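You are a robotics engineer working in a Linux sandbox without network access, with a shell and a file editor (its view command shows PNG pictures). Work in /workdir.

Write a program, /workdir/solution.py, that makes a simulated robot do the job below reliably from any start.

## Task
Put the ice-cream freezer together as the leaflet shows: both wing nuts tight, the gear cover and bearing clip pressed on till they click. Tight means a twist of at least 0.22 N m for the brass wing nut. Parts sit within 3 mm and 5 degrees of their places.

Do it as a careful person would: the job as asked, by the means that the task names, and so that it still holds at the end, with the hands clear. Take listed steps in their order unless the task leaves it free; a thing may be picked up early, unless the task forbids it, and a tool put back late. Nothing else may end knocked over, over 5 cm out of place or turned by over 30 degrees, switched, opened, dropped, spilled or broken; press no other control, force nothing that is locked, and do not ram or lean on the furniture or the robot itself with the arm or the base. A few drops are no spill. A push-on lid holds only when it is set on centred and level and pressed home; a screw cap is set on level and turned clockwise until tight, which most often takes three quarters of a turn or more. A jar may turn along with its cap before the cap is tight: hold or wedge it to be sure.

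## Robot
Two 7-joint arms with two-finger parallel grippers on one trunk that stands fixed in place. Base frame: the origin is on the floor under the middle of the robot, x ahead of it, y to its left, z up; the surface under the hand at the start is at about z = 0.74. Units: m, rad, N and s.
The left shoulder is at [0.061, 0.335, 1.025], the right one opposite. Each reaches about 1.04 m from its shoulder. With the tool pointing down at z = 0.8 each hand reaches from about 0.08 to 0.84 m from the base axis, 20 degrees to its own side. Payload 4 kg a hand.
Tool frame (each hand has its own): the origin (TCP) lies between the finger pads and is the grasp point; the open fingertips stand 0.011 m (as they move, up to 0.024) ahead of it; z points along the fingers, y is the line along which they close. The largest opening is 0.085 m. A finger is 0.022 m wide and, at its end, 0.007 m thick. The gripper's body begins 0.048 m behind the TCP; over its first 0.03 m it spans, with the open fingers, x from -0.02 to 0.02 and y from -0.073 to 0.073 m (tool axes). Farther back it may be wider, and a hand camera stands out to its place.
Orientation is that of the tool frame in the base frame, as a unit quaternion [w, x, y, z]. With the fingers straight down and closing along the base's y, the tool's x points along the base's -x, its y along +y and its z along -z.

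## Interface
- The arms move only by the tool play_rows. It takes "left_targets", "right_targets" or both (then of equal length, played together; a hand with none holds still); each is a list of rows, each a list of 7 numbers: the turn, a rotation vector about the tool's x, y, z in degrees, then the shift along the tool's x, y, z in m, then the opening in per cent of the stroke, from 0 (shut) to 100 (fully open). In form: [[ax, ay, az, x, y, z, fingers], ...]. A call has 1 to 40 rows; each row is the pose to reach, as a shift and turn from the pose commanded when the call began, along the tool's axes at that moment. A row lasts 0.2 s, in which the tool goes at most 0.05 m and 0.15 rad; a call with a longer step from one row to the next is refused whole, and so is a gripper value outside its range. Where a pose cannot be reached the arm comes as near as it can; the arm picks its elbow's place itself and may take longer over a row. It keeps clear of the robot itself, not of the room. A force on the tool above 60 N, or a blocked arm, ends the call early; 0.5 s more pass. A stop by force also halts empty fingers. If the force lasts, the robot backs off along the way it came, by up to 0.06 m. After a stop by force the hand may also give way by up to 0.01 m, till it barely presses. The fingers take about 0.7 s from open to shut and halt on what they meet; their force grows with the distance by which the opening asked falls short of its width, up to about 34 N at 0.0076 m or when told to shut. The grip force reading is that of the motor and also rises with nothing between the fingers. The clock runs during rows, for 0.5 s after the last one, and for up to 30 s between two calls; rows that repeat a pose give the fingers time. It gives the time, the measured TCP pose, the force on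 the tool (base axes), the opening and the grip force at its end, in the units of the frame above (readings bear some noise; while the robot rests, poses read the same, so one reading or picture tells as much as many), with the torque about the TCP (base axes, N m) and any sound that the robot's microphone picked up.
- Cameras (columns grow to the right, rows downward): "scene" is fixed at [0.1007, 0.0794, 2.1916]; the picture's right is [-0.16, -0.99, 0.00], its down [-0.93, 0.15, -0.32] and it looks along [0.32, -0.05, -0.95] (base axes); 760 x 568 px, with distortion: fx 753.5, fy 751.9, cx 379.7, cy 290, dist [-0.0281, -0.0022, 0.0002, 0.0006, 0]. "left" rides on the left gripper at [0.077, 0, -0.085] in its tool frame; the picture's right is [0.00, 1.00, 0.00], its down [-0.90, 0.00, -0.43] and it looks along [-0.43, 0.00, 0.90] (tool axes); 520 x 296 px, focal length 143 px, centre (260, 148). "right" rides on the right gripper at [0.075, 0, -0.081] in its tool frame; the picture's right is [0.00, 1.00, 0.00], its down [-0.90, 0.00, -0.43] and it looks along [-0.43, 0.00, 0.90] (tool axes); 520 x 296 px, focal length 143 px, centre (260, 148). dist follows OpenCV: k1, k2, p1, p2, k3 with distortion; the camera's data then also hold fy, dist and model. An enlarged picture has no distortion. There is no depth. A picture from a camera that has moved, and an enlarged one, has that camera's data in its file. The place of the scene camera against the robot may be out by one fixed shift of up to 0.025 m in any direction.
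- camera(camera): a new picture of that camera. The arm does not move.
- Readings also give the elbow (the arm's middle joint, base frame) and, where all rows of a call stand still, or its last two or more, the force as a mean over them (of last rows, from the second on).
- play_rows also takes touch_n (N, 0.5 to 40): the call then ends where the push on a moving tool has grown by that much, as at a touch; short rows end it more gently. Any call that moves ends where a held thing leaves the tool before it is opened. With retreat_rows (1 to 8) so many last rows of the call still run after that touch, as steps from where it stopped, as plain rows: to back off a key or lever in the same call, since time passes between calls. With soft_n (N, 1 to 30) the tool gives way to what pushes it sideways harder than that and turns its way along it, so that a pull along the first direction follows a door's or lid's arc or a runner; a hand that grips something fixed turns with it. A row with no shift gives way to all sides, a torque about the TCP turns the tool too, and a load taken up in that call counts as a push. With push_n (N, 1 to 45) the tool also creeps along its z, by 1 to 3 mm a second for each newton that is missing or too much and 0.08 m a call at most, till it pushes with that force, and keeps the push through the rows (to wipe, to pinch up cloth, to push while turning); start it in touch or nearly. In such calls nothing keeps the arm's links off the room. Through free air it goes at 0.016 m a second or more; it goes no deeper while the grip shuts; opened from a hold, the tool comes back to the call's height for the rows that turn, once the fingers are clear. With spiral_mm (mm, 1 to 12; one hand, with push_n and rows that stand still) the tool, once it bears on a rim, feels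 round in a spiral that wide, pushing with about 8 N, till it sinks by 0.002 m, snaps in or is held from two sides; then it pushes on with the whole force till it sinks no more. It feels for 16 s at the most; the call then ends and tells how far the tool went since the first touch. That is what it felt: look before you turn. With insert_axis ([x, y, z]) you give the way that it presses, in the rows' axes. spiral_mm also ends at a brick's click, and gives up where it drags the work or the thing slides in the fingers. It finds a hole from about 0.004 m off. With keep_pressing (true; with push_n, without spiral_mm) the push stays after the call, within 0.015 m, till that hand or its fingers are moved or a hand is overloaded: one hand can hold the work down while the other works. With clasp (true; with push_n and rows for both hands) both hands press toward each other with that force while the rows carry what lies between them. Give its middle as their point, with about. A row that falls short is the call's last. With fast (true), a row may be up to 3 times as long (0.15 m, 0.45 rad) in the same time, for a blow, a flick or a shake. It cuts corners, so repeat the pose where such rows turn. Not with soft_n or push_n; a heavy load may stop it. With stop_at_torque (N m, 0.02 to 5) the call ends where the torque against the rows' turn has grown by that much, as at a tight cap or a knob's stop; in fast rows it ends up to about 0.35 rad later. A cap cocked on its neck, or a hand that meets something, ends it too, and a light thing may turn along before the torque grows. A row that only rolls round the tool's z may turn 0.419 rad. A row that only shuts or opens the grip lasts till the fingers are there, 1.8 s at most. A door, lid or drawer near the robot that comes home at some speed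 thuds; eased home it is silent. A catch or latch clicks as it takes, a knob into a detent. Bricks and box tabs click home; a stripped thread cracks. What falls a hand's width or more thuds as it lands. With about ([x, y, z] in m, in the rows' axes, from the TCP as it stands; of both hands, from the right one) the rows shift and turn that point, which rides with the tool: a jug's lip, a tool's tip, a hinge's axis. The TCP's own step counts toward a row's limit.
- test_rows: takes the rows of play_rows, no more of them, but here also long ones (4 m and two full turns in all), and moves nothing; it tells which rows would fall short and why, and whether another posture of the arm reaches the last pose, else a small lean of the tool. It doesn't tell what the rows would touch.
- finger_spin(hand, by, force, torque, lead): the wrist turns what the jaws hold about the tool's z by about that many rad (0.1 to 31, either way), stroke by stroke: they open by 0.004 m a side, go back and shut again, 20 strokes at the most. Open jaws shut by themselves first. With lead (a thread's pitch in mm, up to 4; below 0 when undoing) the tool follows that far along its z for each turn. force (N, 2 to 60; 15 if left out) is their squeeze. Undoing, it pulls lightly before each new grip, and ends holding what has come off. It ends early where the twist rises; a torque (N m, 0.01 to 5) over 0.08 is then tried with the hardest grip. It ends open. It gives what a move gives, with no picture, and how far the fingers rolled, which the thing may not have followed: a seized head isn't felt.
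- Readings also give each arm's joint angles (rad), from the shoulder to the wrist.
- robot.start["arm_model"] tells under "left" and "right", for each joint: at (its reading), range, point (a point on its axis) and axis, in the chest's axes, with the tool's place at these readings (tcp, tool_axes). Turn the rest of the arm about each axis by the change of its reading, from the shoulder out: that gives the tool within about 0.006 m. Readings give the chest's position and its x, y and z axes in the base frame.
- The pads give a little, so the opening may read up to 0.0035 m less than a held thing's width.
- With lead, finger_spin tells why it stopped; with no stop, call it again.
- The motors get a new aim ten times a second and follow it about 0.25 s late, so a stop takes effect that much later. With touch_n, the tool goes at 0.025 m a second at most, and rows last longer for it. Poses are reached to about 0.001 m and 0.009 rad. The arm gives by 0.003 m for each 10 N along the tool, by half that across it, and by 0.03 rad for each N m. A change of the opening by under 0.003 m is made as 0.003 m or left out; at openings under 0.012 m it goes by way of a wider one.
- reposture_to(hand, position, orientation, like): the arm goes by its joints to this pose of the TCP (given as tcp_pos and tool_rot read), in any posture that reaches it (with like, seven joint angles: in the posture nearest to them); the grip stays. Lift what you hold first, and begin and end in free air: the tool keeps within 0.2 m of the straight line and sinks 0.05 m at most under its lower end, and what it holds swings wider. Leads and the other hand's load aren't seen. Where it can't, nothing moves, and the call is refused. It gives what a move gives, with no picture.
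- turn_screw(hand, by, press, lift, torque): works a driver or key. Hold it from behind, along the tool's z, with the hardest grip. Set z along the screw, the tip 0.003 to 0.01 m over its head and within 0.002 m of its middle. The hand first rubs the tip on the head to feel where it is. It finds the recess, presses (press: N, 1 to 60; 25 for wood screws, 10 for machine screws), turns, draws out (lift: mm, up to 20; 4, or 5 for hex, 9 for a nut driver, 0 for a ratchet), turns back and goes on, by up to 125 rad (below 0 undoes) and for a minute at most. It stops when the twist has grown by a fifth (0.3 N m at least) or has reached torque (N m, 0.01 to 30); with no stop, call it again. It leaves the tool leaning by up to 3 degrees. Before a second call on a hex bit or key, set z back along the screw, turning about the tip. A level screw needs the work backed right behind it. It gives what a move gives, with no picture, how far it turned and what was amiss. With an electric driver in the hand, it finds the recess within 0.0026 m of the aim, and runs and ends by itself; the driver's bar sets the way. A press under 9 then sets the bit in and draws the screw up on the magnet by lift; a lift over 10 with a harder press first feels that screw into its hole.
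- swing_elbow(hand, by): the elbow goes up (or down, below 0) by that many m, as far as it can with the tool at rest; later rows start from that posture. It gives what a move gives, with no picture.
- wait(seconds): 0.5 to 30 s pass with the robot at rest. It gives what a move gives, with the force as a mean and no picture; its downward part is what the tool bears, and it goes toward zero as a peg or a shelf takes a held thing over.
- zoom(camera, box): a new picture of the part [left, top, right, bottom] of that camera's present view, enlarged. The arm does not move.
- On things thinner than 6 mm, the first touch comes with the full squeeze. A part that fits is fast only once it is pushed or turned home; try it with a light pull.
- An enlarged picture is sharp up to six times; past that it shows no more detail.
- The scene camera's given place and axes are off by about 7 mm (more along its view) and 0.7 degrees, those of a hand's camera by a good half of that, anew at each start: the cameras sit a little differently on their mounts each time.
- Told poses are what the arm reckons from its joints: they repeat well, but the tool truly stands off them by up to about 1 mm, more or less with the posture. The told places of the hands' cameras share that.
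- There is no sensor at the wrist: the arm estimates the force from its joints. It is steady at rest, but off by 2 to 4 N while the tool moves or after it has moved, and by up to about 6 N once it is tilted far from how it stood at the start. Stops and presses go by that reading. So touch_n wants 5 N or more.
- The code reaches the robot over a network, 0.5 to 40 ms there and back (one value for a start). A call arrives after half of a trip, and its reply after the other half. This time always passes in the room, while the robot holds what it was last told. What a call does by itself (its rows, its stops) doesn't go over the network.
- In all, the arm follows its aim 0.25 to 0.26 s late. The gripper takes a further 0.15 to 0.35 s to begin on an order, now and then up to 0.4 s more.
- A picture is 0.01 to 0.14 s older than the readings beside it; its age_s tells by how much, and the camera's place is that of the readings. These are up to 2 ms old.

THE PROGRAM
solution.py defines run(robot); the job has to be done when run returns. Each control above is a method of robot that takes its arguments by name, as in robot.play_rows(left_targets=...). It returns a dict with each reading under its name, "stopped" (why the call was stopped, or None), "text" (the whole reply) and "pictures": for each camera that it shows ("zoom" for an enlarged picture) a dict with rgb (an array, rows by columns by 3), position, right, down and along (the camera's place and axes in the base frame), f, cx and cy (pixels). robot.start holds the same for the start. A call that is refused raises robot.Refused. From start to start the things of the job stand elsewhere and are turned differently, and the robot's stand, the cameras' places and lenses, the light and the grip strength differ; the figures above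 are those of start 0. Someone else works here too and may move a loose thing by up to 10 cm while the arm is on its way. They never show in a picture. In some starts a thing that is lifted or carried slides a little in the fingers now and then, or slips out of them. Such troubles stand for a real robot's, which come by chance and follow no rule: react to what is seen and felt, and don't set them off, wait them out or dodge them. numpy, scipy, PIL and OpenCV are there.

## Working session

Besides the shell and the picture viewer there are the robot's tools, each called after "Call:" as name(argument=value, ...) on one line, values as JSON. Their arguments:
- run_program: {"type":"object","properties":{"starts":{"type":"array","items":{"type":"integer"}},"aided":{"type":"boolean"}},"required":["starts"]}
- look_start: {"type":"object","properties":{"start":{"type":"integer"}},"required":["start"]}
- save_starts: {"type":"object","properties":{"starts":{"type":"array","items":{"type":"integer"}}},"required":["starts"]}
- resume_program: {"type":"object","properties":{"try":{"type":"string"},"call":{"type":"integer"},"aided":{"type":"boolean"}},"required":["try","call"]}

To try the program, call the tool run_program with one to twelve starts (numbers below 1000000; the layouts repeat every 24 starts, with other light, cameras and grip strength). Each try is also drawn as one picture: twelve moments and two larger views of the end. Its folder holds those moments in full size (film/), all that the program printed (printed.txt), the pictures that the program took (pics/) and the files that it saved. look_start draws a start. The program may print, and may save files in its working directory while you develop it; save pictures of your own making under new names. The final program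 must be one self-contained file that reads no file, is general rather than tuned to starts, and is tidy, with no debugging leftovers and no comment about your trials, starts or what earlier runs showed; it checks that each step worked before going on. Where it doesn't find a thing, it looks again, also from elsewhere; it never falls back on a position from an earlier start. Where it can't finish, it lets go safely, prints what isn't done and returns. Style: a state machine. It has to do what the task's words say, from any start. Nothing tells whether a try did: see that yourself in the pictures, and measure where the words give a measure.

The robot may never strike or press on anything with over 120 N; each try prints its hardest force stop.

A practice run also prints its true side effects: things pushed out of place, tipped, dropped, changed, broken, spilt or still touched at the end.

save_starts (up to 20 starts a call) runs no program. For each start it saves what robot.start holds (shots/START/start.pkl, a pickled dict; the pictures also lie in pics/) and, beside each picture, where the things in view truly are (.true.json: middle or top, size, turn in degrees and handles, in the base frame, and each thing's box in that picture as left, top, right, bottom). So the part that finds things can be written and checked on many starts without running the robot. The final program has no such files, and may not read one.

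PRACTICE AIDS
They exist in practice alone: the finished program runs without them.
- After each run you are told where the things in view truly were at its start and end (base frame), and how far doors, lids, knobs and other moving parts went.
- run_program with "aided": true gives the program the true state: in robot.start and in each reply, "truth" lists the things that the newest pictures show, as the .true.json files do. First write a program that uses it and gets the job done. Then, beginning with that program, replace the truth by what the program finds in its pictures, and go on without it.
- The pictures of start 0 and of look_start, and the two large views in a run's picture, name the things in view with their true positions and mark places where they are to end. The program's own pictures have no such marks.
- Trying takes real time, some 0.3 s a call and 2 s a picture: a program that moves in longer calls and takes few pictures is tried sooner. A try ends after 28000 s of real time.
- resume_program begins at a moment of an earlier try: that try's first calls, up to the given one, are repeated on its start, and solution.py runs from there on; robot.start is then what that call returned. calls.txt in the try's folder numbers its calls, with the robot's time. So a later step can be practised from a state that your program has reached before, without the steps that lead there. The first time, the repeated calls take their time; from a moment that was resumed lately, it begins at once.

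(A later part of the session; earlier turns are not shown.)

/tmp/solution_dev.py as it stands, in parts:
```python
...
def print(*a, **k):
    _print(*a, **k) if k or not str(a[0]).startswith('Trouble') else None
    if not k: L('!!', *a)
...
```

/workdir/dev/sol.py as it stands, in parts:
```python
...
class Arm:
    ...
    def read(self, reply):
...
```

Call:
run_program(starts=[288,290,292,293,294,295,296,297,301,302,303,305])

```text
start 288: the program ran to its end; ended at 1110 s after 760 calls; force stops 0; side effects: none; picture: runs/037_start288/film.png
truly, at the start (base frame, m): wooden freezer tub middle [0.67, 0.03, 0.827], turned 1.0 degrees; cream cylinder middle [0.762, 0.219, 0.802], turned 106.0 degrees; dasher middle [0.544, 0.213, 0.82], turned -73.0 degrees; white scraper middle [0.656, 0.346, 0.804], turned -103.0 degrees; white scraper middle [0.672, 0.412, 0.804], turned 77.0 degrees; cylinder lid middle [0.491, 0.398, 0.749], turned -170.0 degrees; blue gear frame middle [0.661, -0.281, 0.76], turned -92.0 degrees; black spacer middle [0.513, -0.013, 0.753], turned 69.0 degrees; black spacer middle [0.797, 0.32, 0.753], turned -106.0 degrees; brass crown gear middle [0.445, 0.057, 0.751], turned -50.0 degrees; freezer crank middle [0.5, -0.182, 0.751], turned 131.0 degrees; brass wing nut middle [0.709, -0.488, 0.751], turned -36.0 degrees; brass wing nut middle [0.475, -0.428, 0.751], turned 68.0 degrees; blue gear cover middle [0.66, -0.134, 0.754], turned -77.0 degrees; black bearing clip middle [0.538, -0.358, 0.75], turned 62.0 degrees; drying stand middle [0.664, 0.379, 0.792], turned -103.0 degrees
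truly, at the end (base frame, m): wooden freezer tub middle [0.651, 0.031, 0.827], turned 70.0 degrees; cream cylinder middle [0.65, 0.03, 0.814], turned 149.0 degrees; dasher middle [0.65, 0.03, 0.836], turned -108.0 degrees; white scraper middle [0.658, 0.054, 0.82], turned 72.0 degrees; white scraper middle [0.643, 0.006, 0.82], turned -108.0 degrees; cylinder lid middle [0.65, 0.03, 0.88], turned 171.0 degrees; blue gear frame middle [0.616, 0.043, 0.911], turned 70.0 degrees; black spacer middle [0.685, 0.124, 0.878], turned 34.0 degrees; black spacer middle [0.618, -0.062, 0.878], turned -119.0 degrees; brass crown gear middle [0.651, 0.03, 0.91], turned -17.0 degrees; freezer crank middle [0.558, 0.063, 0.892], turned 70.0 degrees; brass wing nut middle [0.684, 0.124, 0.91], turned -79.0 degrees; brass wing nut middle [0.617, -0.062, 0.91], turned 89.0 degrees; blue gear cover middle [0.651, 0.03, 0.941], turned -112.0 degrees; black bearing clip middle [0.56, 0.063, 0.925], turned 70.0 degrees; drying stand middle [0.664, 0.378, 0.792], turned -103.0 degrees
The freezer is put together.
left 0 t 1110.0

start 290: the program ran to its end; ended at 1130 s after 765 calls; force stops 0; side effects: none; picture: runs/037_start290/film.png
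truly, at the start (base frame, m): wooden freezer tub middle [0.715, 0.104, 0.827], turned 5.0 degrees; cream cylinder middle [0.689, 0.298, 0.802], turned -99.0 degrees; dasher middle [0.511, 0.266, 0.82], turned -60.0 degrees; white scraper middle [0.607, 0.402, 0.804], turned -93.0 degrees; white scraper middle [0.61, 0.47, 0.804], turned 87.0 degrees; cylinder lid middle [0.484, 0.409, 0.749], turned 123.0 degrees; blue gear frame middle [0.641, -0.213, 0.76], turned -109.0 degrees; black spacer middle [0.793, 0.359, 0.753], turned 82.0 degrees; black spacer middle [0.523, 0.139, 0.753], turned -124.0 degrees; brass crown gear middle [0.455, -0.386, 0.751], turned -1.0 degrees; freezer crank middle [0.463, -0.194, 0.751], turned 161.0 degrees; brass wing nut middle [0.828, -0.354, 0.751], turned -62.0 degrees; brass wing nut middle [0.681, -0.039, 0.751], turned 74.0 degrees; blue gear cover middle [0.439, -0.005, 0.754], turned 8.0 degrees; black bearing clip middle [0.798, -0.264, 0.75], turned -61.0 degrees
truly, at the end (base frame, m): wooden freezer tub middle [0.667, 0.122, 0.827], turned 62.0 degrees; cream cylinder middle [0.667, 0.121, 0.814], turned -111.0 degrees; dasher middle [0.667, 0.121, 0.836], turned -117.0 degrees; white scraper middle [0.656, 0.098, 0.82], turned -117.0 degrees; white scraper middle [0.678, 0.143, 0.82], turned 63.0 degrees; cylinder lid middle [0.667, 0.121, 0.88], turned 114.0 degrees; blue gear frame middle [0.634, 0.138, 0.911], turned 62.0 degrees; black spacer middle [0.713, 0.209, 0.878], turned 69.0 degrees; black spacer middle [0.621, 0.034, 0.878], turned -79.0 degrees; brass crown gear middle [0.667, 0.121, 0.91], turned -25.0 degrees; freezer crank middle [0.581, 0.166, 0.892], turned 62.0 degrees; brass wing nut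 middle [0.621, 0.034, 0.91], turned -82.0 degrees; brass wing nut middle [0.713, 0.21, 0.91], turned 125.0 degrees; blue gear cover middle [0.667, 0.121, 0.941], turned 41.0 degrees; black bearing clip middle [0.581, 0.166, 0.925], turned -117.0 degrees; drying stand middle [0.608, 0.435, 0.792], turned -93.0 degrees
The freezer is put together.
left 0 t 1130.1

start 292: the program ran to its end; ended at 1153 s after 802 calls; force stops 0; side effects: none; picture: runs/037_start292/film.png
truly, at the start (base frame, m): wooden freezer tub middle [0.596, 0.062, 0.827], turned -91.0 degrees; cream cylinder middle [0.78, 0.024, 0.802], turned 46.0 degrees; dasher middle [0.496, 0.267, 0.82], turned 61.0 degrees; white scraper middle [0.66, 0.4, 0.804], turned -111.0 degrees; white scraper middle [0.684, 0.463, 0.804], turned 69.0 degrees; cylinder lid middle [0.508, 0.467, 0.749], turned 114.0 degrees; blue gear frame middle [0.69, -0.203, 0.76], turned -86.0 degrees; black spacer middle [0.586, 0.239, 0.753], turned -91.0 degrees; black spacer middle [0.792, 0.228, 0.753], turned -180.0 degrees; brass crown gear middle [0.501, -0.355, 0.751], turned 155.0 degrees; freezer crank middle [0.53, -0.166, 0.751], turned 179.0 degrees; brass wing nut middle [0.699, -0.39, 0.751], turned -20.0 degrees; brass wing nut middle [0.504, -0.437, 0.751], turned 117.0 degrees; blue gear cover middle [0.718, -0.119, 0.754], turned -103.0 degrees; black bearing clip middle [0.81, -0.197, 0.75], turned -177.0 degrees
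truly, at the end (base frame, m): wooden freezer tub middle [0.596, 0.057, 0.827], turned -92.0 degrees; cream cylinder middle [0.597, 0.058, 0.814], turned 51.0 degrees; dasher middle [0.598, 0.058, 0.836], turned 89.0 degrees; white scraper middle [0.598, 0.083, 0.82], turned 89.0 degrees; white scraper middle [0.598, 0.033, 0.82], turned -91.0 degrees; cylinder lid middle [0.598, 0.058, 0.88], turned 58.0 degrees; blue gear frame middle [0.633, 0.057, 0.911], turned -92.0 degrees; black spacer middle [0.6, 0.157, 0.878], turned -152.0 degrees; black spacer middle [0.593, -0.042, 0.878], turned 162.0 degrees; brass crown gear middle [0.598, 0.058, 0.91], turned -180.0 degrees; freezer crank middle [0.693, 0.054, 0.892], turned -92.0 degrees; brass wing nut middle [0.6, 0.156, 0.91], turned -131.0 degrees; brass wing nut middle [0.593, -0.042, 0.91], turned 93.0 degrees; blue gear cover middle [0.596, 0.058, 0.941], turned -75.0 degrees; black bearing clip middle [0.693, 0.054, 0.925], turned -93.0 degrees; drying stand middle [0.672, 0.432, 0.792], turned -111.0 degrees
The freezer is put together.
left 0 t 1153.0

start 293: the program ran to its end; ended at 1181 s after 778 calls; force stops 0; side effects: none; picture: runs/037_start293/film.png
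truly, at the start (base frame, m): wooden freezer tub middle [0.6, 0.08, 0.827], turned -90.0 degrees; cream cylinder middle [0.49, 0.435, 0.802], turned -38.0 degrees; dasher middle [0.434, 0.159, 0.82], turned -113.0 degrees; white scraper middle [0.801, 0.379, 0.804], turned -69.0 degrees; white scraper middle [0.778, 0.442, 0.804], turned 111.0 degrees; cylinder lid middle [0.713, 0.581, 0.749], turned 68.0 degrees; blue gear frame middle [0.727, -0.339, 0.76], turned -97.0 degrees; black spacer middle [0.722, 0.185, 0.753], turned 88.0 degrees; black spacer middle [0.699, 0.442, 0.753], turned -176.0 degrees; brass crown gear middle [0.714, -0.091, 0.751], turned -44.0 degrees; freezer crank middle [0.503, -0.149, 0.751], turned 158.0 degrees; brass wing nut middle [0.74, -0.178, 0.751], turned -79.0 degrees; brass wing nut middle [0.479, -0.344, 0.751], turned 31.0 degrees; blue gear cover middle [0.804, -0.022, 0.754], turned 91.0 degrees; black bearing clip middle [0.597, -0.152, 0.75], turned 97.0 degrees
truly, at the end (base frame, m): wooden freezer tub middle [0.601, 0.081, 0.827], turned -91.0 degrees; cream cylinder middle [0.601, 0.081, 0.814], turned -69.0 degrees; dasher middle [0.601, 0.08, 0.836], turned -88.0 degrees; white scraper middle [0.602, 0.055, 0.82], turned -88.0 degrees; cylinder lid middle [0.601, 0.08, 0.88], turned 15.0 degrees; blue gear frame middle [0.637, 0.08, 0.911], turned -91.0 degrees; black spacer middle [0.599, -0.019, 0.878], turned 89.0 degrees; black spacer middle [0.603, 0.18, 0.878], turned 138.0 degrees; freezer crank middle [0.697, 0.079, 0.892], turned -91.0 degrees; brass wing nut middle [0.603, 0.18, 0.91], turned -75.0 degrees; brass wing nut middle [0.599, -0.018, 0.91], turned 91.0 degrees; blue gear cover middle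 [0.6, 0.081, 0.941], turned 109.0 degrees; black bearing clip middle [0.697, 0.079, 0.925], turned 89.0 degrees
The freezer is put together.
left 0 t 1180.8

start 294: the program ran to its end; ended at 1246 s after 805 calls; force stops 0; side effects: none; picture: runs/037_start294/film.png
truly, at the start (base frame, m): wooden freezer tub middle [0.625, 0.069, 0.827], turned -84.0 degrees; cream cylinder middle [0.454, 0.2, 0.802], turned -179.0 degrees; dasher middle [0.592, 0.319, 0.82], turned -2.0 degrees; white scraper middle [0.745, 0.408, 0.804], turned -114.0 degrees; white scraper middle [0.772, 0.47, 0.804], turned 66.0 degrees; cylinder lid middle [0.557, 0.473, 0.749], turned -148.0 degrees; blue gear frame middle [0.7, -0.196, 0.76], turned -81.0 degrees; black spacer middle [0.458, 0.028, 0.753], turned -23.0 degrees; black spacer middle [0.699, 0.252, 0.753], turned 79.0 degrees; brass crown gear middle [0.477, -0.349, 0.751], turned -8.0 degrees; freezer crank middle [0.524, -0.19, 0.751], turned 161.0 degrees; brass wing nut middle [0.463, -0.033, 0.751], turned -136.0 degrees; brass wing nut middle [0.843, -0.106, 0.751], turned -86.0 degrees; blue gear cover middle [0.806, 0.11, 0.754], turned -162.0 degrees; black bearing clip middle [0.587, -0.381, 0.75], turned -143.0 degrees
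truly, at the end (base frame, m): wooden freezer tub middle [0.624, 0.065, 0.827], turned -86.0 degrees; cream cylinder middle [0.624, 0.064, 0.814], turned 169.0 degrees; dasher middle [0.624, 0.064, 0.836], turned -84.0 degrees; white scraper middle [0.627, 0.039, 0.82], turned -84.0 degrees; cylinder lid middle [0.624, 0.064, 0.88], turned 171.0 degrees; blue gear frame middle [0.66, 0.067, 0.911], turned -86.0 degrees; black spacer middle [0.631, -0.033, 0.878], turned -63.0 degrees; black spacer middle [0.616, 0.163, 0.878], turned 68.0 degrees; brass crown gear middle [0.625, 0.065, 0.91], turned 95.0 degrees; freezer crank middle [0.72, 0.072, 0.892], turned -86.0 degrees; brass wing nut middle [0.616, 0.163, 0.91], turned -140.0 degrees; brass wing nut middle [0.632, -0.034, 0.91], turned -89.0 degrees; blue gear cover middle [0.623, 0.064, 0.941], turned -158.0 degrees; black bearing clip middle [0.72, 0.072, 0.925], turned -85.0 degrees
The freezer is put together.
left 0 t 1246.1

start 295: the program ran to its end; ended at 1225 s after 813 calls; force stops 0; side effects: none; picture: runs/037_start295/film.png
truly, at the start (base frame, m): wooden freezer tub middle [0.676, 0.101, 0.827], turned -7.0 degrees; cream cylinder middle [0.729, 0.305, 0.802], turned -73.0 degrees; dasher middle [0.577, 0.312, 0.82], turned -88.0 degrees; white scraper middle [0.726, 0.409, 0.804], turned -61.0 degrees; white scraper middle [0.693, 0.468, 0.804], turned 119.0 degrees; cylinder lid middle [0.536, 0.515, 0.749], turned 178.0 degrees; blue gear frame middle [0.682, -0.143, 0.76], turned -94.0 degrees; black spacer middle [0.527, 0.408, 0.753], turned 117.0 degrees; black spacer middle [0.511, 0.163, 0.753], turned -62.0 degrees; brass crown gear middle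 [0.47, 0.03, 0.751], turned 144.0 degrees; freezer crank middle [0.463, -0.113, 0.751], turned 150.0 degrees; brass wing nut middle [0.556, -0.186, 0.751], turned -77.0 degrees; brass wing nut middle [0.466, -0.26, 0.751], turned 116.0 degrees; blue gear cover middle [0.83, -0.156, 0.754], turned -174.0 degrees; black bearing clip middle [0.524, -0.256, 0.75], turned 164.0 degrees; drying stand middle [0.71, 0.438, 0.792], turned -61.0 degrees
truly, at the end (base frame, m): wooden freezer tub middle [0.656, 0.101, 0.827], turned 60.0 degrees; cream cylinder middle [0.657, 0.102, 0.814], turned -104.0 degrees; dasher middle [0.658, 0.102, 0.836], turned -121.0 degrees; white scraper middle [0.645, 0.08, 0.82], turned -121.0 degrees; cylinder lid middle [0.657, 0.102, 0.88], turned 134.0 degrees; blue gear frame middle [0.624, 0.12, 0.911], turned 60.0 degrees; black spacer middle [0.608, 0.015, 0.878], turned 72.0 degrees; black spacer middle [0.705, 0.188, 0.878], turned -2.0 degrees; brass crown gear middle [0.658, 0.102, 0.91], turned 145.0 degrees; freezer crank middle [0.571, 0.15, 0.892], turned 60.0 degrees; brass wing nut middle [0.705, 0.188, 0.91], turned -130.0 degrees; brass wing nut middle [0.607, 0.015, 0.91], turned 92.0 degrees; blue gear cover middle [0.657, 0.101, 0.941], turned -159.0 degrees; black bearing clip middle [0.572, 0.149, 0.925], turned -119.0 degrees; drying stand middle [0.709, 0.438, 0.792], turned -61.0 degrees
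The freezer is put together.
left 0 t 1224.9

start 296: the program ran to its end; ended at 1359 s after 885 calls; force stops 0; side effects: none; picture: runs/037_start296/film.png
truly, at the start (base frame, m): wooden freezer tub middle [0.6, -0.07, 0.827], turned -90.0 degrees; cream cylinder middle [0.642, 0.143, 0.802], turned 87.0 degrees; dasher middle [0.839, 0.181, 0.82], turned -168.0 degrees; white scraper middle [0.754, 0.267, 0.804], turned -98.0 degrees; white scraper middle [0.763, 0.334, 0.804], turned 82.0 degrees; cylinder lid middle [0.552, 0.317, 0.749], turned 14.0 degrees; blue gear frame middle [0.675, -0.345, 0.76], turned 167.0 degrees; black spacer middle [0.76, 0.07, 0.753], turned -84.0 degrees; black spacer middle [0.413, 0.087, 0.753], turned 162.0 degrees; brass crown gear middle [0.45, -0.186, 0.751], turned -82.0 degrees; freezer crank middle [0.465, -0.341, 0.751], turned 154.0 degrees; brass wing nut middle [0.478, -0.496, 0.751], turned -3.0 degrees; brass wing nut middle [0.631, -0.551, 0.751], turned -126.0 degrees; blue gear cover middle [0.771, -0.052, 0.754], turned -137.0 degrees; black bearing clip middle [0.759, -0.494, 0.75], turned 172.0 degrees; drying stand middle [0.758, 0.301, 0.792], turned -98.0 degrees
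truly, at the end (base frame, m): wooden freezer tub middle [0.601, -0.07, 0.827], turned -90.0 degrees; cream cylinder middle [0.601, -0.071, 0.814], turned 87.0 degrees; dasher middle [0.602, -0.071, 0.836], turned 88.0 degrees; white scraper middle [0.601, -0.096, 0.82], turned -92.0 degrees; cylinder lid middle [0.601, -0.071, 0.88], turned -16.0 degrees; blue gear frame middle [0.638, -0.07, 0.911], turned -90.0 degrees; black spacer middle [0.601, 0.028, 0.878], turned -112.0 degrees; black spacer middle [0.601, -0.169, 0.878], turned 149.0 degrees; brass crown gear middle [0.602, -0.071, 0.91], turned -90.0 degrees; freezer crank middle [0.698, -0.07, 0.892], turned -90.0 degrees; brass wing nut middle [0.6, 0.029, 0.91], turned 96.0 degrees; brass wing nut middle [0.601, -0.169, 0.91], turned -100.0 degrees; blue gear cover middle [0.601, -0.07, 0.941], turned -127.0 degrees; black bearing clip middle [0.698, -0.07, 0.925], turned -90.0 degrees
The freezer is put together.
left 0 t 1359.5

start 297: the program ran to its end; ended at 1101 s after 750 calls; force stops 0; side effects: none; picture: runs/037_start297/film.png
truly, at the start (base frame, m): wooden freezer tub middle [0.629, -0.069, 0.827], turned -97.0 degrees; cream cylinder middle [0.859, 0.298, 0.802], turned -61.0 degrees; dasher middle [0.623, 0.126, 0.82], turned 158.0 degrees; white scraper middle [0.708, 0.275, 0.804], turned -72.0 degrees; white scraper middle [0.687, 0.339, 0.804], turned 108.0 degrees; cylinder lid middle [0.567, 0.273, 0.749], turned 61.0 degrees; blue gear frame middle [0.699, -0.364, 0.76], turned -90.0 degrees; black spacer middle [0.494, -0.078, 0.753], turned 85.0 degrees; black spacer middle [0.732, 0.151, 0.753], turned 23.0 degrees; brass crown gear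 middle [0.446, -0.198, 0.751], turned 64.0 degrees; freezer crank middle [0.553, -0.331, 0.751], turned 169.0 degrees; brass wing nut middle [0.674, -0.551, 0.751], turned 152.0 degrees; brass wing nut middle [0.797, -0.557, 0.751], turned 77.0 degrees; blue gear cover middle [0.808, -0.011, 0.754], turned -175.0 degrees; black bearing clip middle [0.55, -0.495, 0.75], turned 33.0 degrees
truly, at the end (base frame, m): wooden freezer tub middle [0.63, -0.069, 0.827], turned -96.0 degrees; cream cylinder middle [0.63, -0.069, 0.814], turned -116.0 degrees; dasher middle [0.631, -0.069, 0.836], turned 84.0 degrees; white scraper middle [0.634, -0.044, 0.82], turned 84.0 degrees; cylinder lid middle [0.631, -0.069, 0.88], turned 10.0 degrees; blue gear frame middle [0.666, -0.073, 0.911], turned -96.0 degrees; black spacer middle [0.619, -0.168, 0.878], turned 55.0 degrees; black spacer middle [0.641, 0.03, 0.878], turned 18.0 degrees; brass crown gear middle [0.632, -0.069, 0.91], turned 84.0 degrees; freezer crank middle [0.726, -0.08, 0.892], turned -96.0 degrees; brass wing nut middle [0.619, -0.167, 0.91], turned 84.0 degrees; brass wing nut middle [0.641, 0.029, 0.91], turned 99.0 degrees; blue gear cover middle [0.629, -0.069, 0.941], turned -165.0 degrees; black bearing clip middle [0.726, -0.079, 0.925], turned 83.0 degrees
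The freezer is put together.
left 0 t 1100.8

start 301: the program ran to its end; ended at 1157 s after 783 calls; force stops 0; side effects: none; picture: runs/037_start301/film.png
truly, at the start (base frame, m): wooden freezer tub middle [0.65, 0.08, 0.827], turned -90.0 degrees; cream cylinder middle [0.834, 0.169, 0.802], turned 97.0 degrees; dasher middle [0.79, 0.297, 0.82], turned 115.0 degrees; white scraper middle [0.694, 0.396, 0.804], turned -111.0 degrees; white scraper middle [0.718, 0.46, 0.804], turned 69.0 degrees; cylinder lid middle [0.55, 0.486, 0.749], turned 101.0 degrees; blue gear frame middle [0.776, -0.211, 0.76], turned -86.0 degrees; black spacer middle [0.512, 0.134, 0.753], turned -48.0 degrees; black spacer middle [0.655, 0.333, 0.753], turned -141.0 degrees; brass crown gear middle [0.624, -0.152, 0.751], turned -130.0 degrees; freezer crank middle [0.514, -0.166, 0.751], turned 162.0 degrees; brass wing nut middle [0.661, -0.305, 0.751], turned -51.0 degrees; brass wing nut middle [0.635, -0.371, 0.751], turned -180.0 degrees; blue gear cover middle [0.821, 0.041, 0.754], turned -136.0 degrees; black bearing clip middle [0.598, -0.306, 0.75], turned 11.0 degrees
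truly, at the end (base frame, m): wooden freezer tub middle [0.652, 0.081, 0.827], turned -92.0 degrees; cream cylinder middle [0.652, 0.08, 0.814], turned 100.0 degrees; dasher middle [0.653, 0.08, 0.836], turned 89.0 degrees; cylinder lid middle [0.652, 0.08, 0.88], turned 58.0 degrees; blue gear frame middle [0.688, 0.08, 0.911], turned -92.0 degrees; black spacer middle [0.649, -0.018, 0.878], turned -50.0 degrees; black spacer middle [0.654, 0.18, 0.878], turned -173.0 degrees; brass crown gear middle [0.653, 0.08, 0.91], turned -93.0 degrees; freezer crank middle [0.749, 0.078, 0.892], turned -92.0 degrees; brass wing nut middle [0.649, -0.018, 0.91], turned -87.0 degrees; brass wing nut middle [0.654, 0.18, 0.91], turned -79.0 degrees; blue gear cover middle [0.651, 0.081, 0.941], turned -138.0 degrees; black bearing clip middle [0.748, 0.078, 0.925], turned 88.0 degrees; drying stand middle [0.706, 0.428, 0.792], turned -111.0 degrees
The freezer is put together.
left 0 t 1156.9

start 302: the program ran to its end; ended at 1213 s after 807 calls; force stops 0; side effects: none; picture: runs/037_start302/film.png
truly, at the start (base frame, m): wooden freezer tub middle [0.634, -0.044, 0.827], turned -79.0 degrees; cream cylinder middle [0.663, 0.185, 0.802], turned 93.0 degrees; dasher middle [0.459, -0.026, 0.82], turned -75.0 degrees; white scraper middle [0.774, 0.304, 0.804], turned -78.0 degrees; white scraper middle [0.76, 0.37, 0.804], turned 102.0 degrees; cylinder lid middle [0.522, 0.219, 0.749], turned 178.0 degrees; blue gear frame middle [0.896, -0.403, 0.76], turned -73.0 degrees; black spacer middle [0.465, 0.322, 0.753], turned -52.0 degrees; black spacer middle [0.41, 0.179, 0.753], turned 60.0 degrees; brass crown gear middle [0.456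, -0.142, 0.751], turned -71.0 degrees; freezer crank middle [0.515, -0.277, 0.751], turned 159.0 degrees; brass wing nut middle [0.644, -0.381, 0.751], turned 116.0 degrees; brass wing nut middle [0.568, -0.403, 0.751], turned 49.0 degrees; blue gear cover middle [0.664, -0.28, 0.754], turned -179.0 degrees; black bearing clip middle [0.826, 0.027, 0.75], turned 146.0 degrees
truly, at the end (base frame, m): wooden freezer tub middle [0.634, -0.044, 0.827], turned -79.0 degrees; cream cylinder middle [0.634, -0.044, 0.814], turned 107.0 degrees; dasher middle [0.635, -0.045, 0.836], turned -75.0 degrees; white scraper middle [0.628, -0.02, 0.82], turned 105.0 degrees; cylinder lid middle [0.634, -0.044, 0.88], turned 155.0 degrees; blue gear frame middle [0.67, -0.037, 0.911], turned -79.0 degrees; black spacer middle [0.615, 0.054, 0.878], turned -85.0 degrees; black spacer middle [0.652, -0.142, 0.878], turned 11.0 degrees; brass crown gear middle [0.635, -0.045, 0.91], turned -73.0 degrees; freezer crank middle [0.729, -0.026, 0.892], turned -79.0 degrees; brass wing nut middle [0.616, 0.053, 0.91], turned 102.0 degrees; brass wing nut middle [0.652, -0.141, 0.91], turned 68.0 degrees; blue gear cover middle [0.633, -0.043, 0.941], turned -150.0 degrees; black bearing clip middle [0.729, -0.026, 0.925], turned 101.0 degrees
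The freezer is put together.
left 0 t 1212.5

start 303: the program ran to its end; ended at 1187 s after 787 calls; force stops 0; side effects: none; picture: runs/037_start303/film.png
truly, at the start (base frame, m): wooden freezer tub middle [0.722, 0.06, 0.827], turned 4.0 degrees; cream cylinder middle [0.717, 0.263, 0.802], turned 56.0 degrees; dasher middle [0.523, 0.221, 0.82], turned -42.0 degrees; white scraper middle [0.763, 0.377, 0.804], turned -75.0 degrees; white scraper middle [0.746, 0.442, 0.804], turned 105.0 degrees; cylinder lid middle [0.548, 0.414, 0.749], turned 81.0 degrees; blue gear frame middle [0.661, -0.178, 0.76], turned -85.0 degrees; black spacer middle [0.433, 0.335, 0.753], turned 111.0 degrees; black spacer middle [0.402, 0.189, 0.753], turned -17.0 degrees; brass crown gear middle [0.812, -0.149, 0.751], turned -25.0 degrees; freezer crank middle [0.502, -0.172, 0.751], turned 166.0 degrees; brass wing nut middle [0.498, -0.298, 0.751], turned 95.0 degrees; brass wing nut middle [0.727, -0.41, 0.751], turned -128.0 degrees; blue gear cover middle [0.486, 0.096, 0.754], turned -49.0 degrees; black bearing clip middle [0.59, -0.428, 0.75], turned -67.0 degrees; drying stand middle [0.755, 0.409, 0.792], turned -75.0 degrees
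truly, at the end (base frame, m): wooden freezer tub middle [0.662, 0.058, 0.827], turned 77.0 degrees; cream cylinder middle [0.663, 0.058, 0.814], turned 27.0 degrees; dasher middle [0.663, 0.057, 0.836], turned -103.0 degrees; white scraper middle [0.669, 0.081, 0.82], turned 77.0 degrees; cylinder lid middle [0.663, 0.058, 0.88], turned 37.0 degrees; blue gear frame middle [0.626, 0.066, 0.911], turned 77.0 degrees; black spacer middle [0.685, 0.154, 0.878], turned -157.0 degrees; black spacer middle [0.639, -0.038, 0.878], turned -46.0 degrees; brass crown gear middle [0.663, 0.057, 0.91], turned -13.0 degrees; freezer crank middle [0.568, 0.08, 0.892], turned 77.0 degrees; brass wing nut middle [0.685, 0.154, 0.91], turned 103.0 degrees; brass wing nut middle [0.639, -0.038, 0.91], turned -93.0 degrees; blue gear cover middle [0.662, 0.057, 0.941], turned -87.0 degrees; black bearing clip middle [0.568, 0.08, 0.925], turned -104.0 degrees
The freezer is put together.
left 0 t 1186.9

start 305: the program ran to its end; ended at 1215 s after 819 calls; force stops 0; side effects: none; picture: runs/037_start305/film.png
truly, at the start (base frame, m): wooden freezer tub middle [0.638, 0.072, 0.827], turned -87.0 degrees; cream cylinder middle [0.839, 0.091, 0.802], turned -83.0 degrees; dasher middle [0.852, 0.309, 0.82], turned -93.0 degrees; white scraper middle [0.702, 0.449, 0.804], turned -108.0 degrees; white scraper middle [0.724, 0.513, 0.804], turned 72.0 degrees; cylinder lid middle [0.591, 0.372, 0.749], turned 171.0 degrees; blue gear frame middle [0.724, -0.2, 0.76], turned -91.0 degrees; black spacer middle [0.507, 0.155, 0.753], turned -80.0 degrees; black spacer middle [0.562, 0.46, 0.753], turned 113.0 degrees; brass crown gear middle [0.489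, 0.029, 0.751], turned 110.0 degrees; freezer crank middle [0.586, -0.24, 0.751], turned 162.0 degrees; brass wing nut middle [0.507, -0.076, 0.751], turned -10.0 degrees; brass wing nut middle [0.569, -0.378, 0.751], turned 122.0 degrees; blue gear cover middle [0.71, -0.42, 0.754], turned 157.0 degrees; black bearing clip middle [0.882, -0.033, 0.75], turned -151.0 degrees
truly, at the end (base frame, m): wooden freezer tub middle [0.638, 0.072, 0.827], turned -87.0 degrees; cream cylinder middle [0.638, 0.072, 0.814], turned -119.0 degrees; dasher middle [0.638, 0.072, 0.836], turned -89.0 degrees; white scraper middle [0.638, 0.097, 0.82], turned 91.0 degrees; white scraper middle [0.639, 0.047, 0.82], turned -89.0 degrees; cylinder lid middle [0.638, 0.072, 0.88], turned 153.0 degrees; blue gear frame middle [0.674, 0.075, 0.911], turned -87.0 degrees; black spacer middle [0.643, -0.026, 0.878], turned -147.0 degrees; black spacer middle [0.633, 0.171, 0.878], turned 70.0 degrees; brass crown gear middle [0.639, 0.072, 0.91], turned 179.0 degrees; freezer crank middle [0.734, 0.077, 0.892], turned -87.0 degrees; brass wing nut middle [0.633, 0.171, 0.91], turned 48.0 degrees; brass wing nut middle [0.643, -0.027, 0.91], turned 94.0 degrees; blue gear cover middle [0.637, 0.073, 0.941], turned -170.0 degrees; black bearing clip middle [0.734, 0.077, 0.925], turned -87.0 degrees; drying stand middle [0.713, 0.481, 0.792], turned -108.0 degrees
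The freezer is put together.
left 0 t 1214.9
```

```bash
cd /workdir; cat dev/sum.sh; dev/sum.sh 037 | cut -c1-220
```

```text
#!/bin/bash
# sum.sh RUN : troubles and slides of each start
for d in /workdir/runs/$1_start*; do echo "--- ${d##*/}"; grep -h "!!\|SLIDE\|SUNK.*False\|Traceback\|Error" $d/log.txt | grep -v "put together" | sed 's/ cpu.*//; s/Trouble: //; s/^\[ *\([0-9]*\) *[0-9.]*\] */\1 /' | cut -c1-130 | awk '{k=$0; sub(/^[0-9]+ /,"",k); if(k!=p)print; p=k}'; done
--- 037_start288
107 SLIDE dasher (-0.3 -0.9 -6.5 0.1 0.3 -3.0) 
760 !! left 0 t 1110.0
--- 037_start290
176 SLIDE scraper (0.4 1.2 -4.8 -0.1 5.0 -0.0) 
659 SUNK crank False 5.7 off (-0.3 -0.4)
765 !! left 0 t 1130.1
--- 037_start292
802 !! left 0 t 1153.0
--- 037_start293
257 !! the spacer is not where it was
778 !! left 0 t 1180.8
--- 037_start294
484 !! the wing nut is not where it was
805 !! left 0 t 1246.1
--- 037_start295
76 SLIDE cream cylinder (0.6 1.3 -1.4 0.7 0.0 -0.0) 
93 !! the dasher is not where it was
698 SLIDE crank (2.6 -1.5 5.8 0.0 1.9 -0.2) 
703 SUNK crank False 17.1 off (0.0 -0.3)
710 SLIDE crank (-0.5 0.4 0.5 -0.4 8.6 0.1) 
813 !! left 0 t 1224.9
--- 037_start296
64 SLIDE cream cylinder (0.1 0.7 -9.2 0.2 0.0 0.0) 
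226 !! the spacer is not where it was
702 SLIDE crank (-0.2 -0.1 -2.6 1.0 1.2 0.0) 
727 !! the gear cover has slipped out of the fingers
885 !! left 0 t 1359.5
--- 037_start297
750 !! left 0 t 1100.8
--- 037_start301
681 SLIDE crank (-0.0 0.1 -1.3 2.0 3.3 -0.3) 
783 !! left 0 t 1156.9
--- 037_start302
64 SLIDE cream cylinder (0.6 2.3 -1.9 1.1 0.0 0.2) 
96 SLIDE dasher (1.3 0.7 -6.5 0.0 -0.0 3.3) 
300 !! the bearing clip is not where it was
708 SLIDE crank (-0.9 -0.2 1.7 0.8 3.3 -0.1) 
807 !! left 0 t 1212.5
--- 037_start303
787 !! left 0 t 1186.9
--- 037_start305
99 SLIDE dasher (0.9 -0.6 -19.9 -0.4 0.3 0.6) 
281 SLIDE spacer (-0.6 -0.4 3.5 0.7 0.1 -0.0) 
636 !! the crown gear has slipped out of the fingers
719 SLIDE crank (0.9 0.3 -8.1 -0.4 -0.2 0.1) 
819 !! left 0 t 1214.9
```

View /workdir/runs/037_start303/film.png

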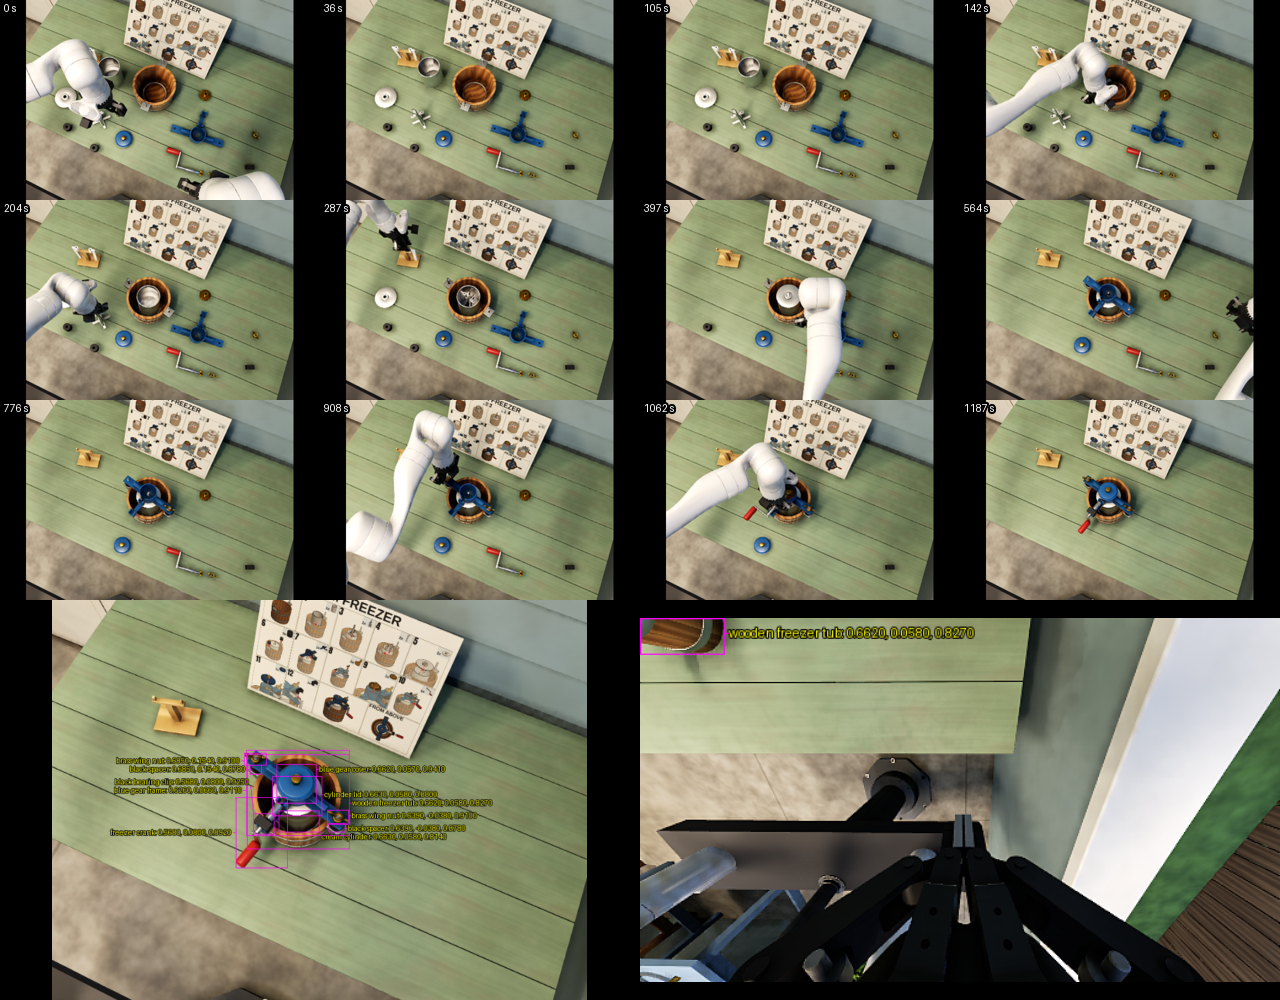

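```bash
cd /workdir; ls runs/037_start303/film; cat runs/037_start303/printed.txt | head; cat > dev/nuts.py <<'E'
import re,sys,glob
for d in sorted(glob.glob(f'/workdir/runs/{sys.argv[1]}_start*')):
    L=open(d+'/log.txt').read().split('\n'); out=[]; state=''; tz=[]
    for l in L:
        if '==' in l:
            if state=='tighten' and 'tick_off' in l:
                i=max(k for k in range(len(tz)) if tz[k][1]<45); out.append(f'{tz[i][0]-tz[i+1][0]:.2f}')
            state=l.split('==')[1].split()[0]; tz=[]
        m=re.search(r'Tz(-?[\d.]+) w([\d.]+)',l)
        if m: tz.append((float(m[1]),float(m[2])))
    print(d[-3:], 'nuts',out,'snaps',sum('snap' in l for l in L), 'maxF', max(max(abs(float(v)) for v in m.split()) for l in L for m in re.findall(r' F\(([^)]*)\)',l)))
E
python3 dev/nuts.py 037
```

```text
00_0s.png
01_36s.png
02_105s.png
03_142s.png
04_204s.png
05_287s.png
06_397s.png
07_564s.png
08_776s.png
09_908s.png
10_1062s.png
11_1187s.png
The freezer is put together.
left 0 t 1186.9
288 nuts ['0.48', '0.57'] snaps 2 maxF 22.0
290 nuts ['0.47', '0.51'] snaps 2 maxF 22.0
292 nuts ['0.46', '0.55'] snaps 2 maxF 21.0
293 nuts ['0.48', '0.51'] snaps 2 maxF 22.0
294 nuts ['0.39', '0.49'] snaps 2 maxF 22.0
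295 nuts ['0.52', '0.52'] snaps 2 maxF 22.0
296 nuts ['0.51', '0.50'] snaps 2 maxF 23.0
297 nuts ['0.54', '0.48'] snaps 2 maxF 21.0
301 nuts ['0.39', '0.50'] snaps 2 maxF 23.0
302 nuts ['0.68', '0.53'] snaps 2 maxF 22.0
303 nuts ['0.76', '0.70'] snaps 2 maxF 22.0
305 nuts ['0.59', '0.63'] snaps 2 maxF 22.0
```

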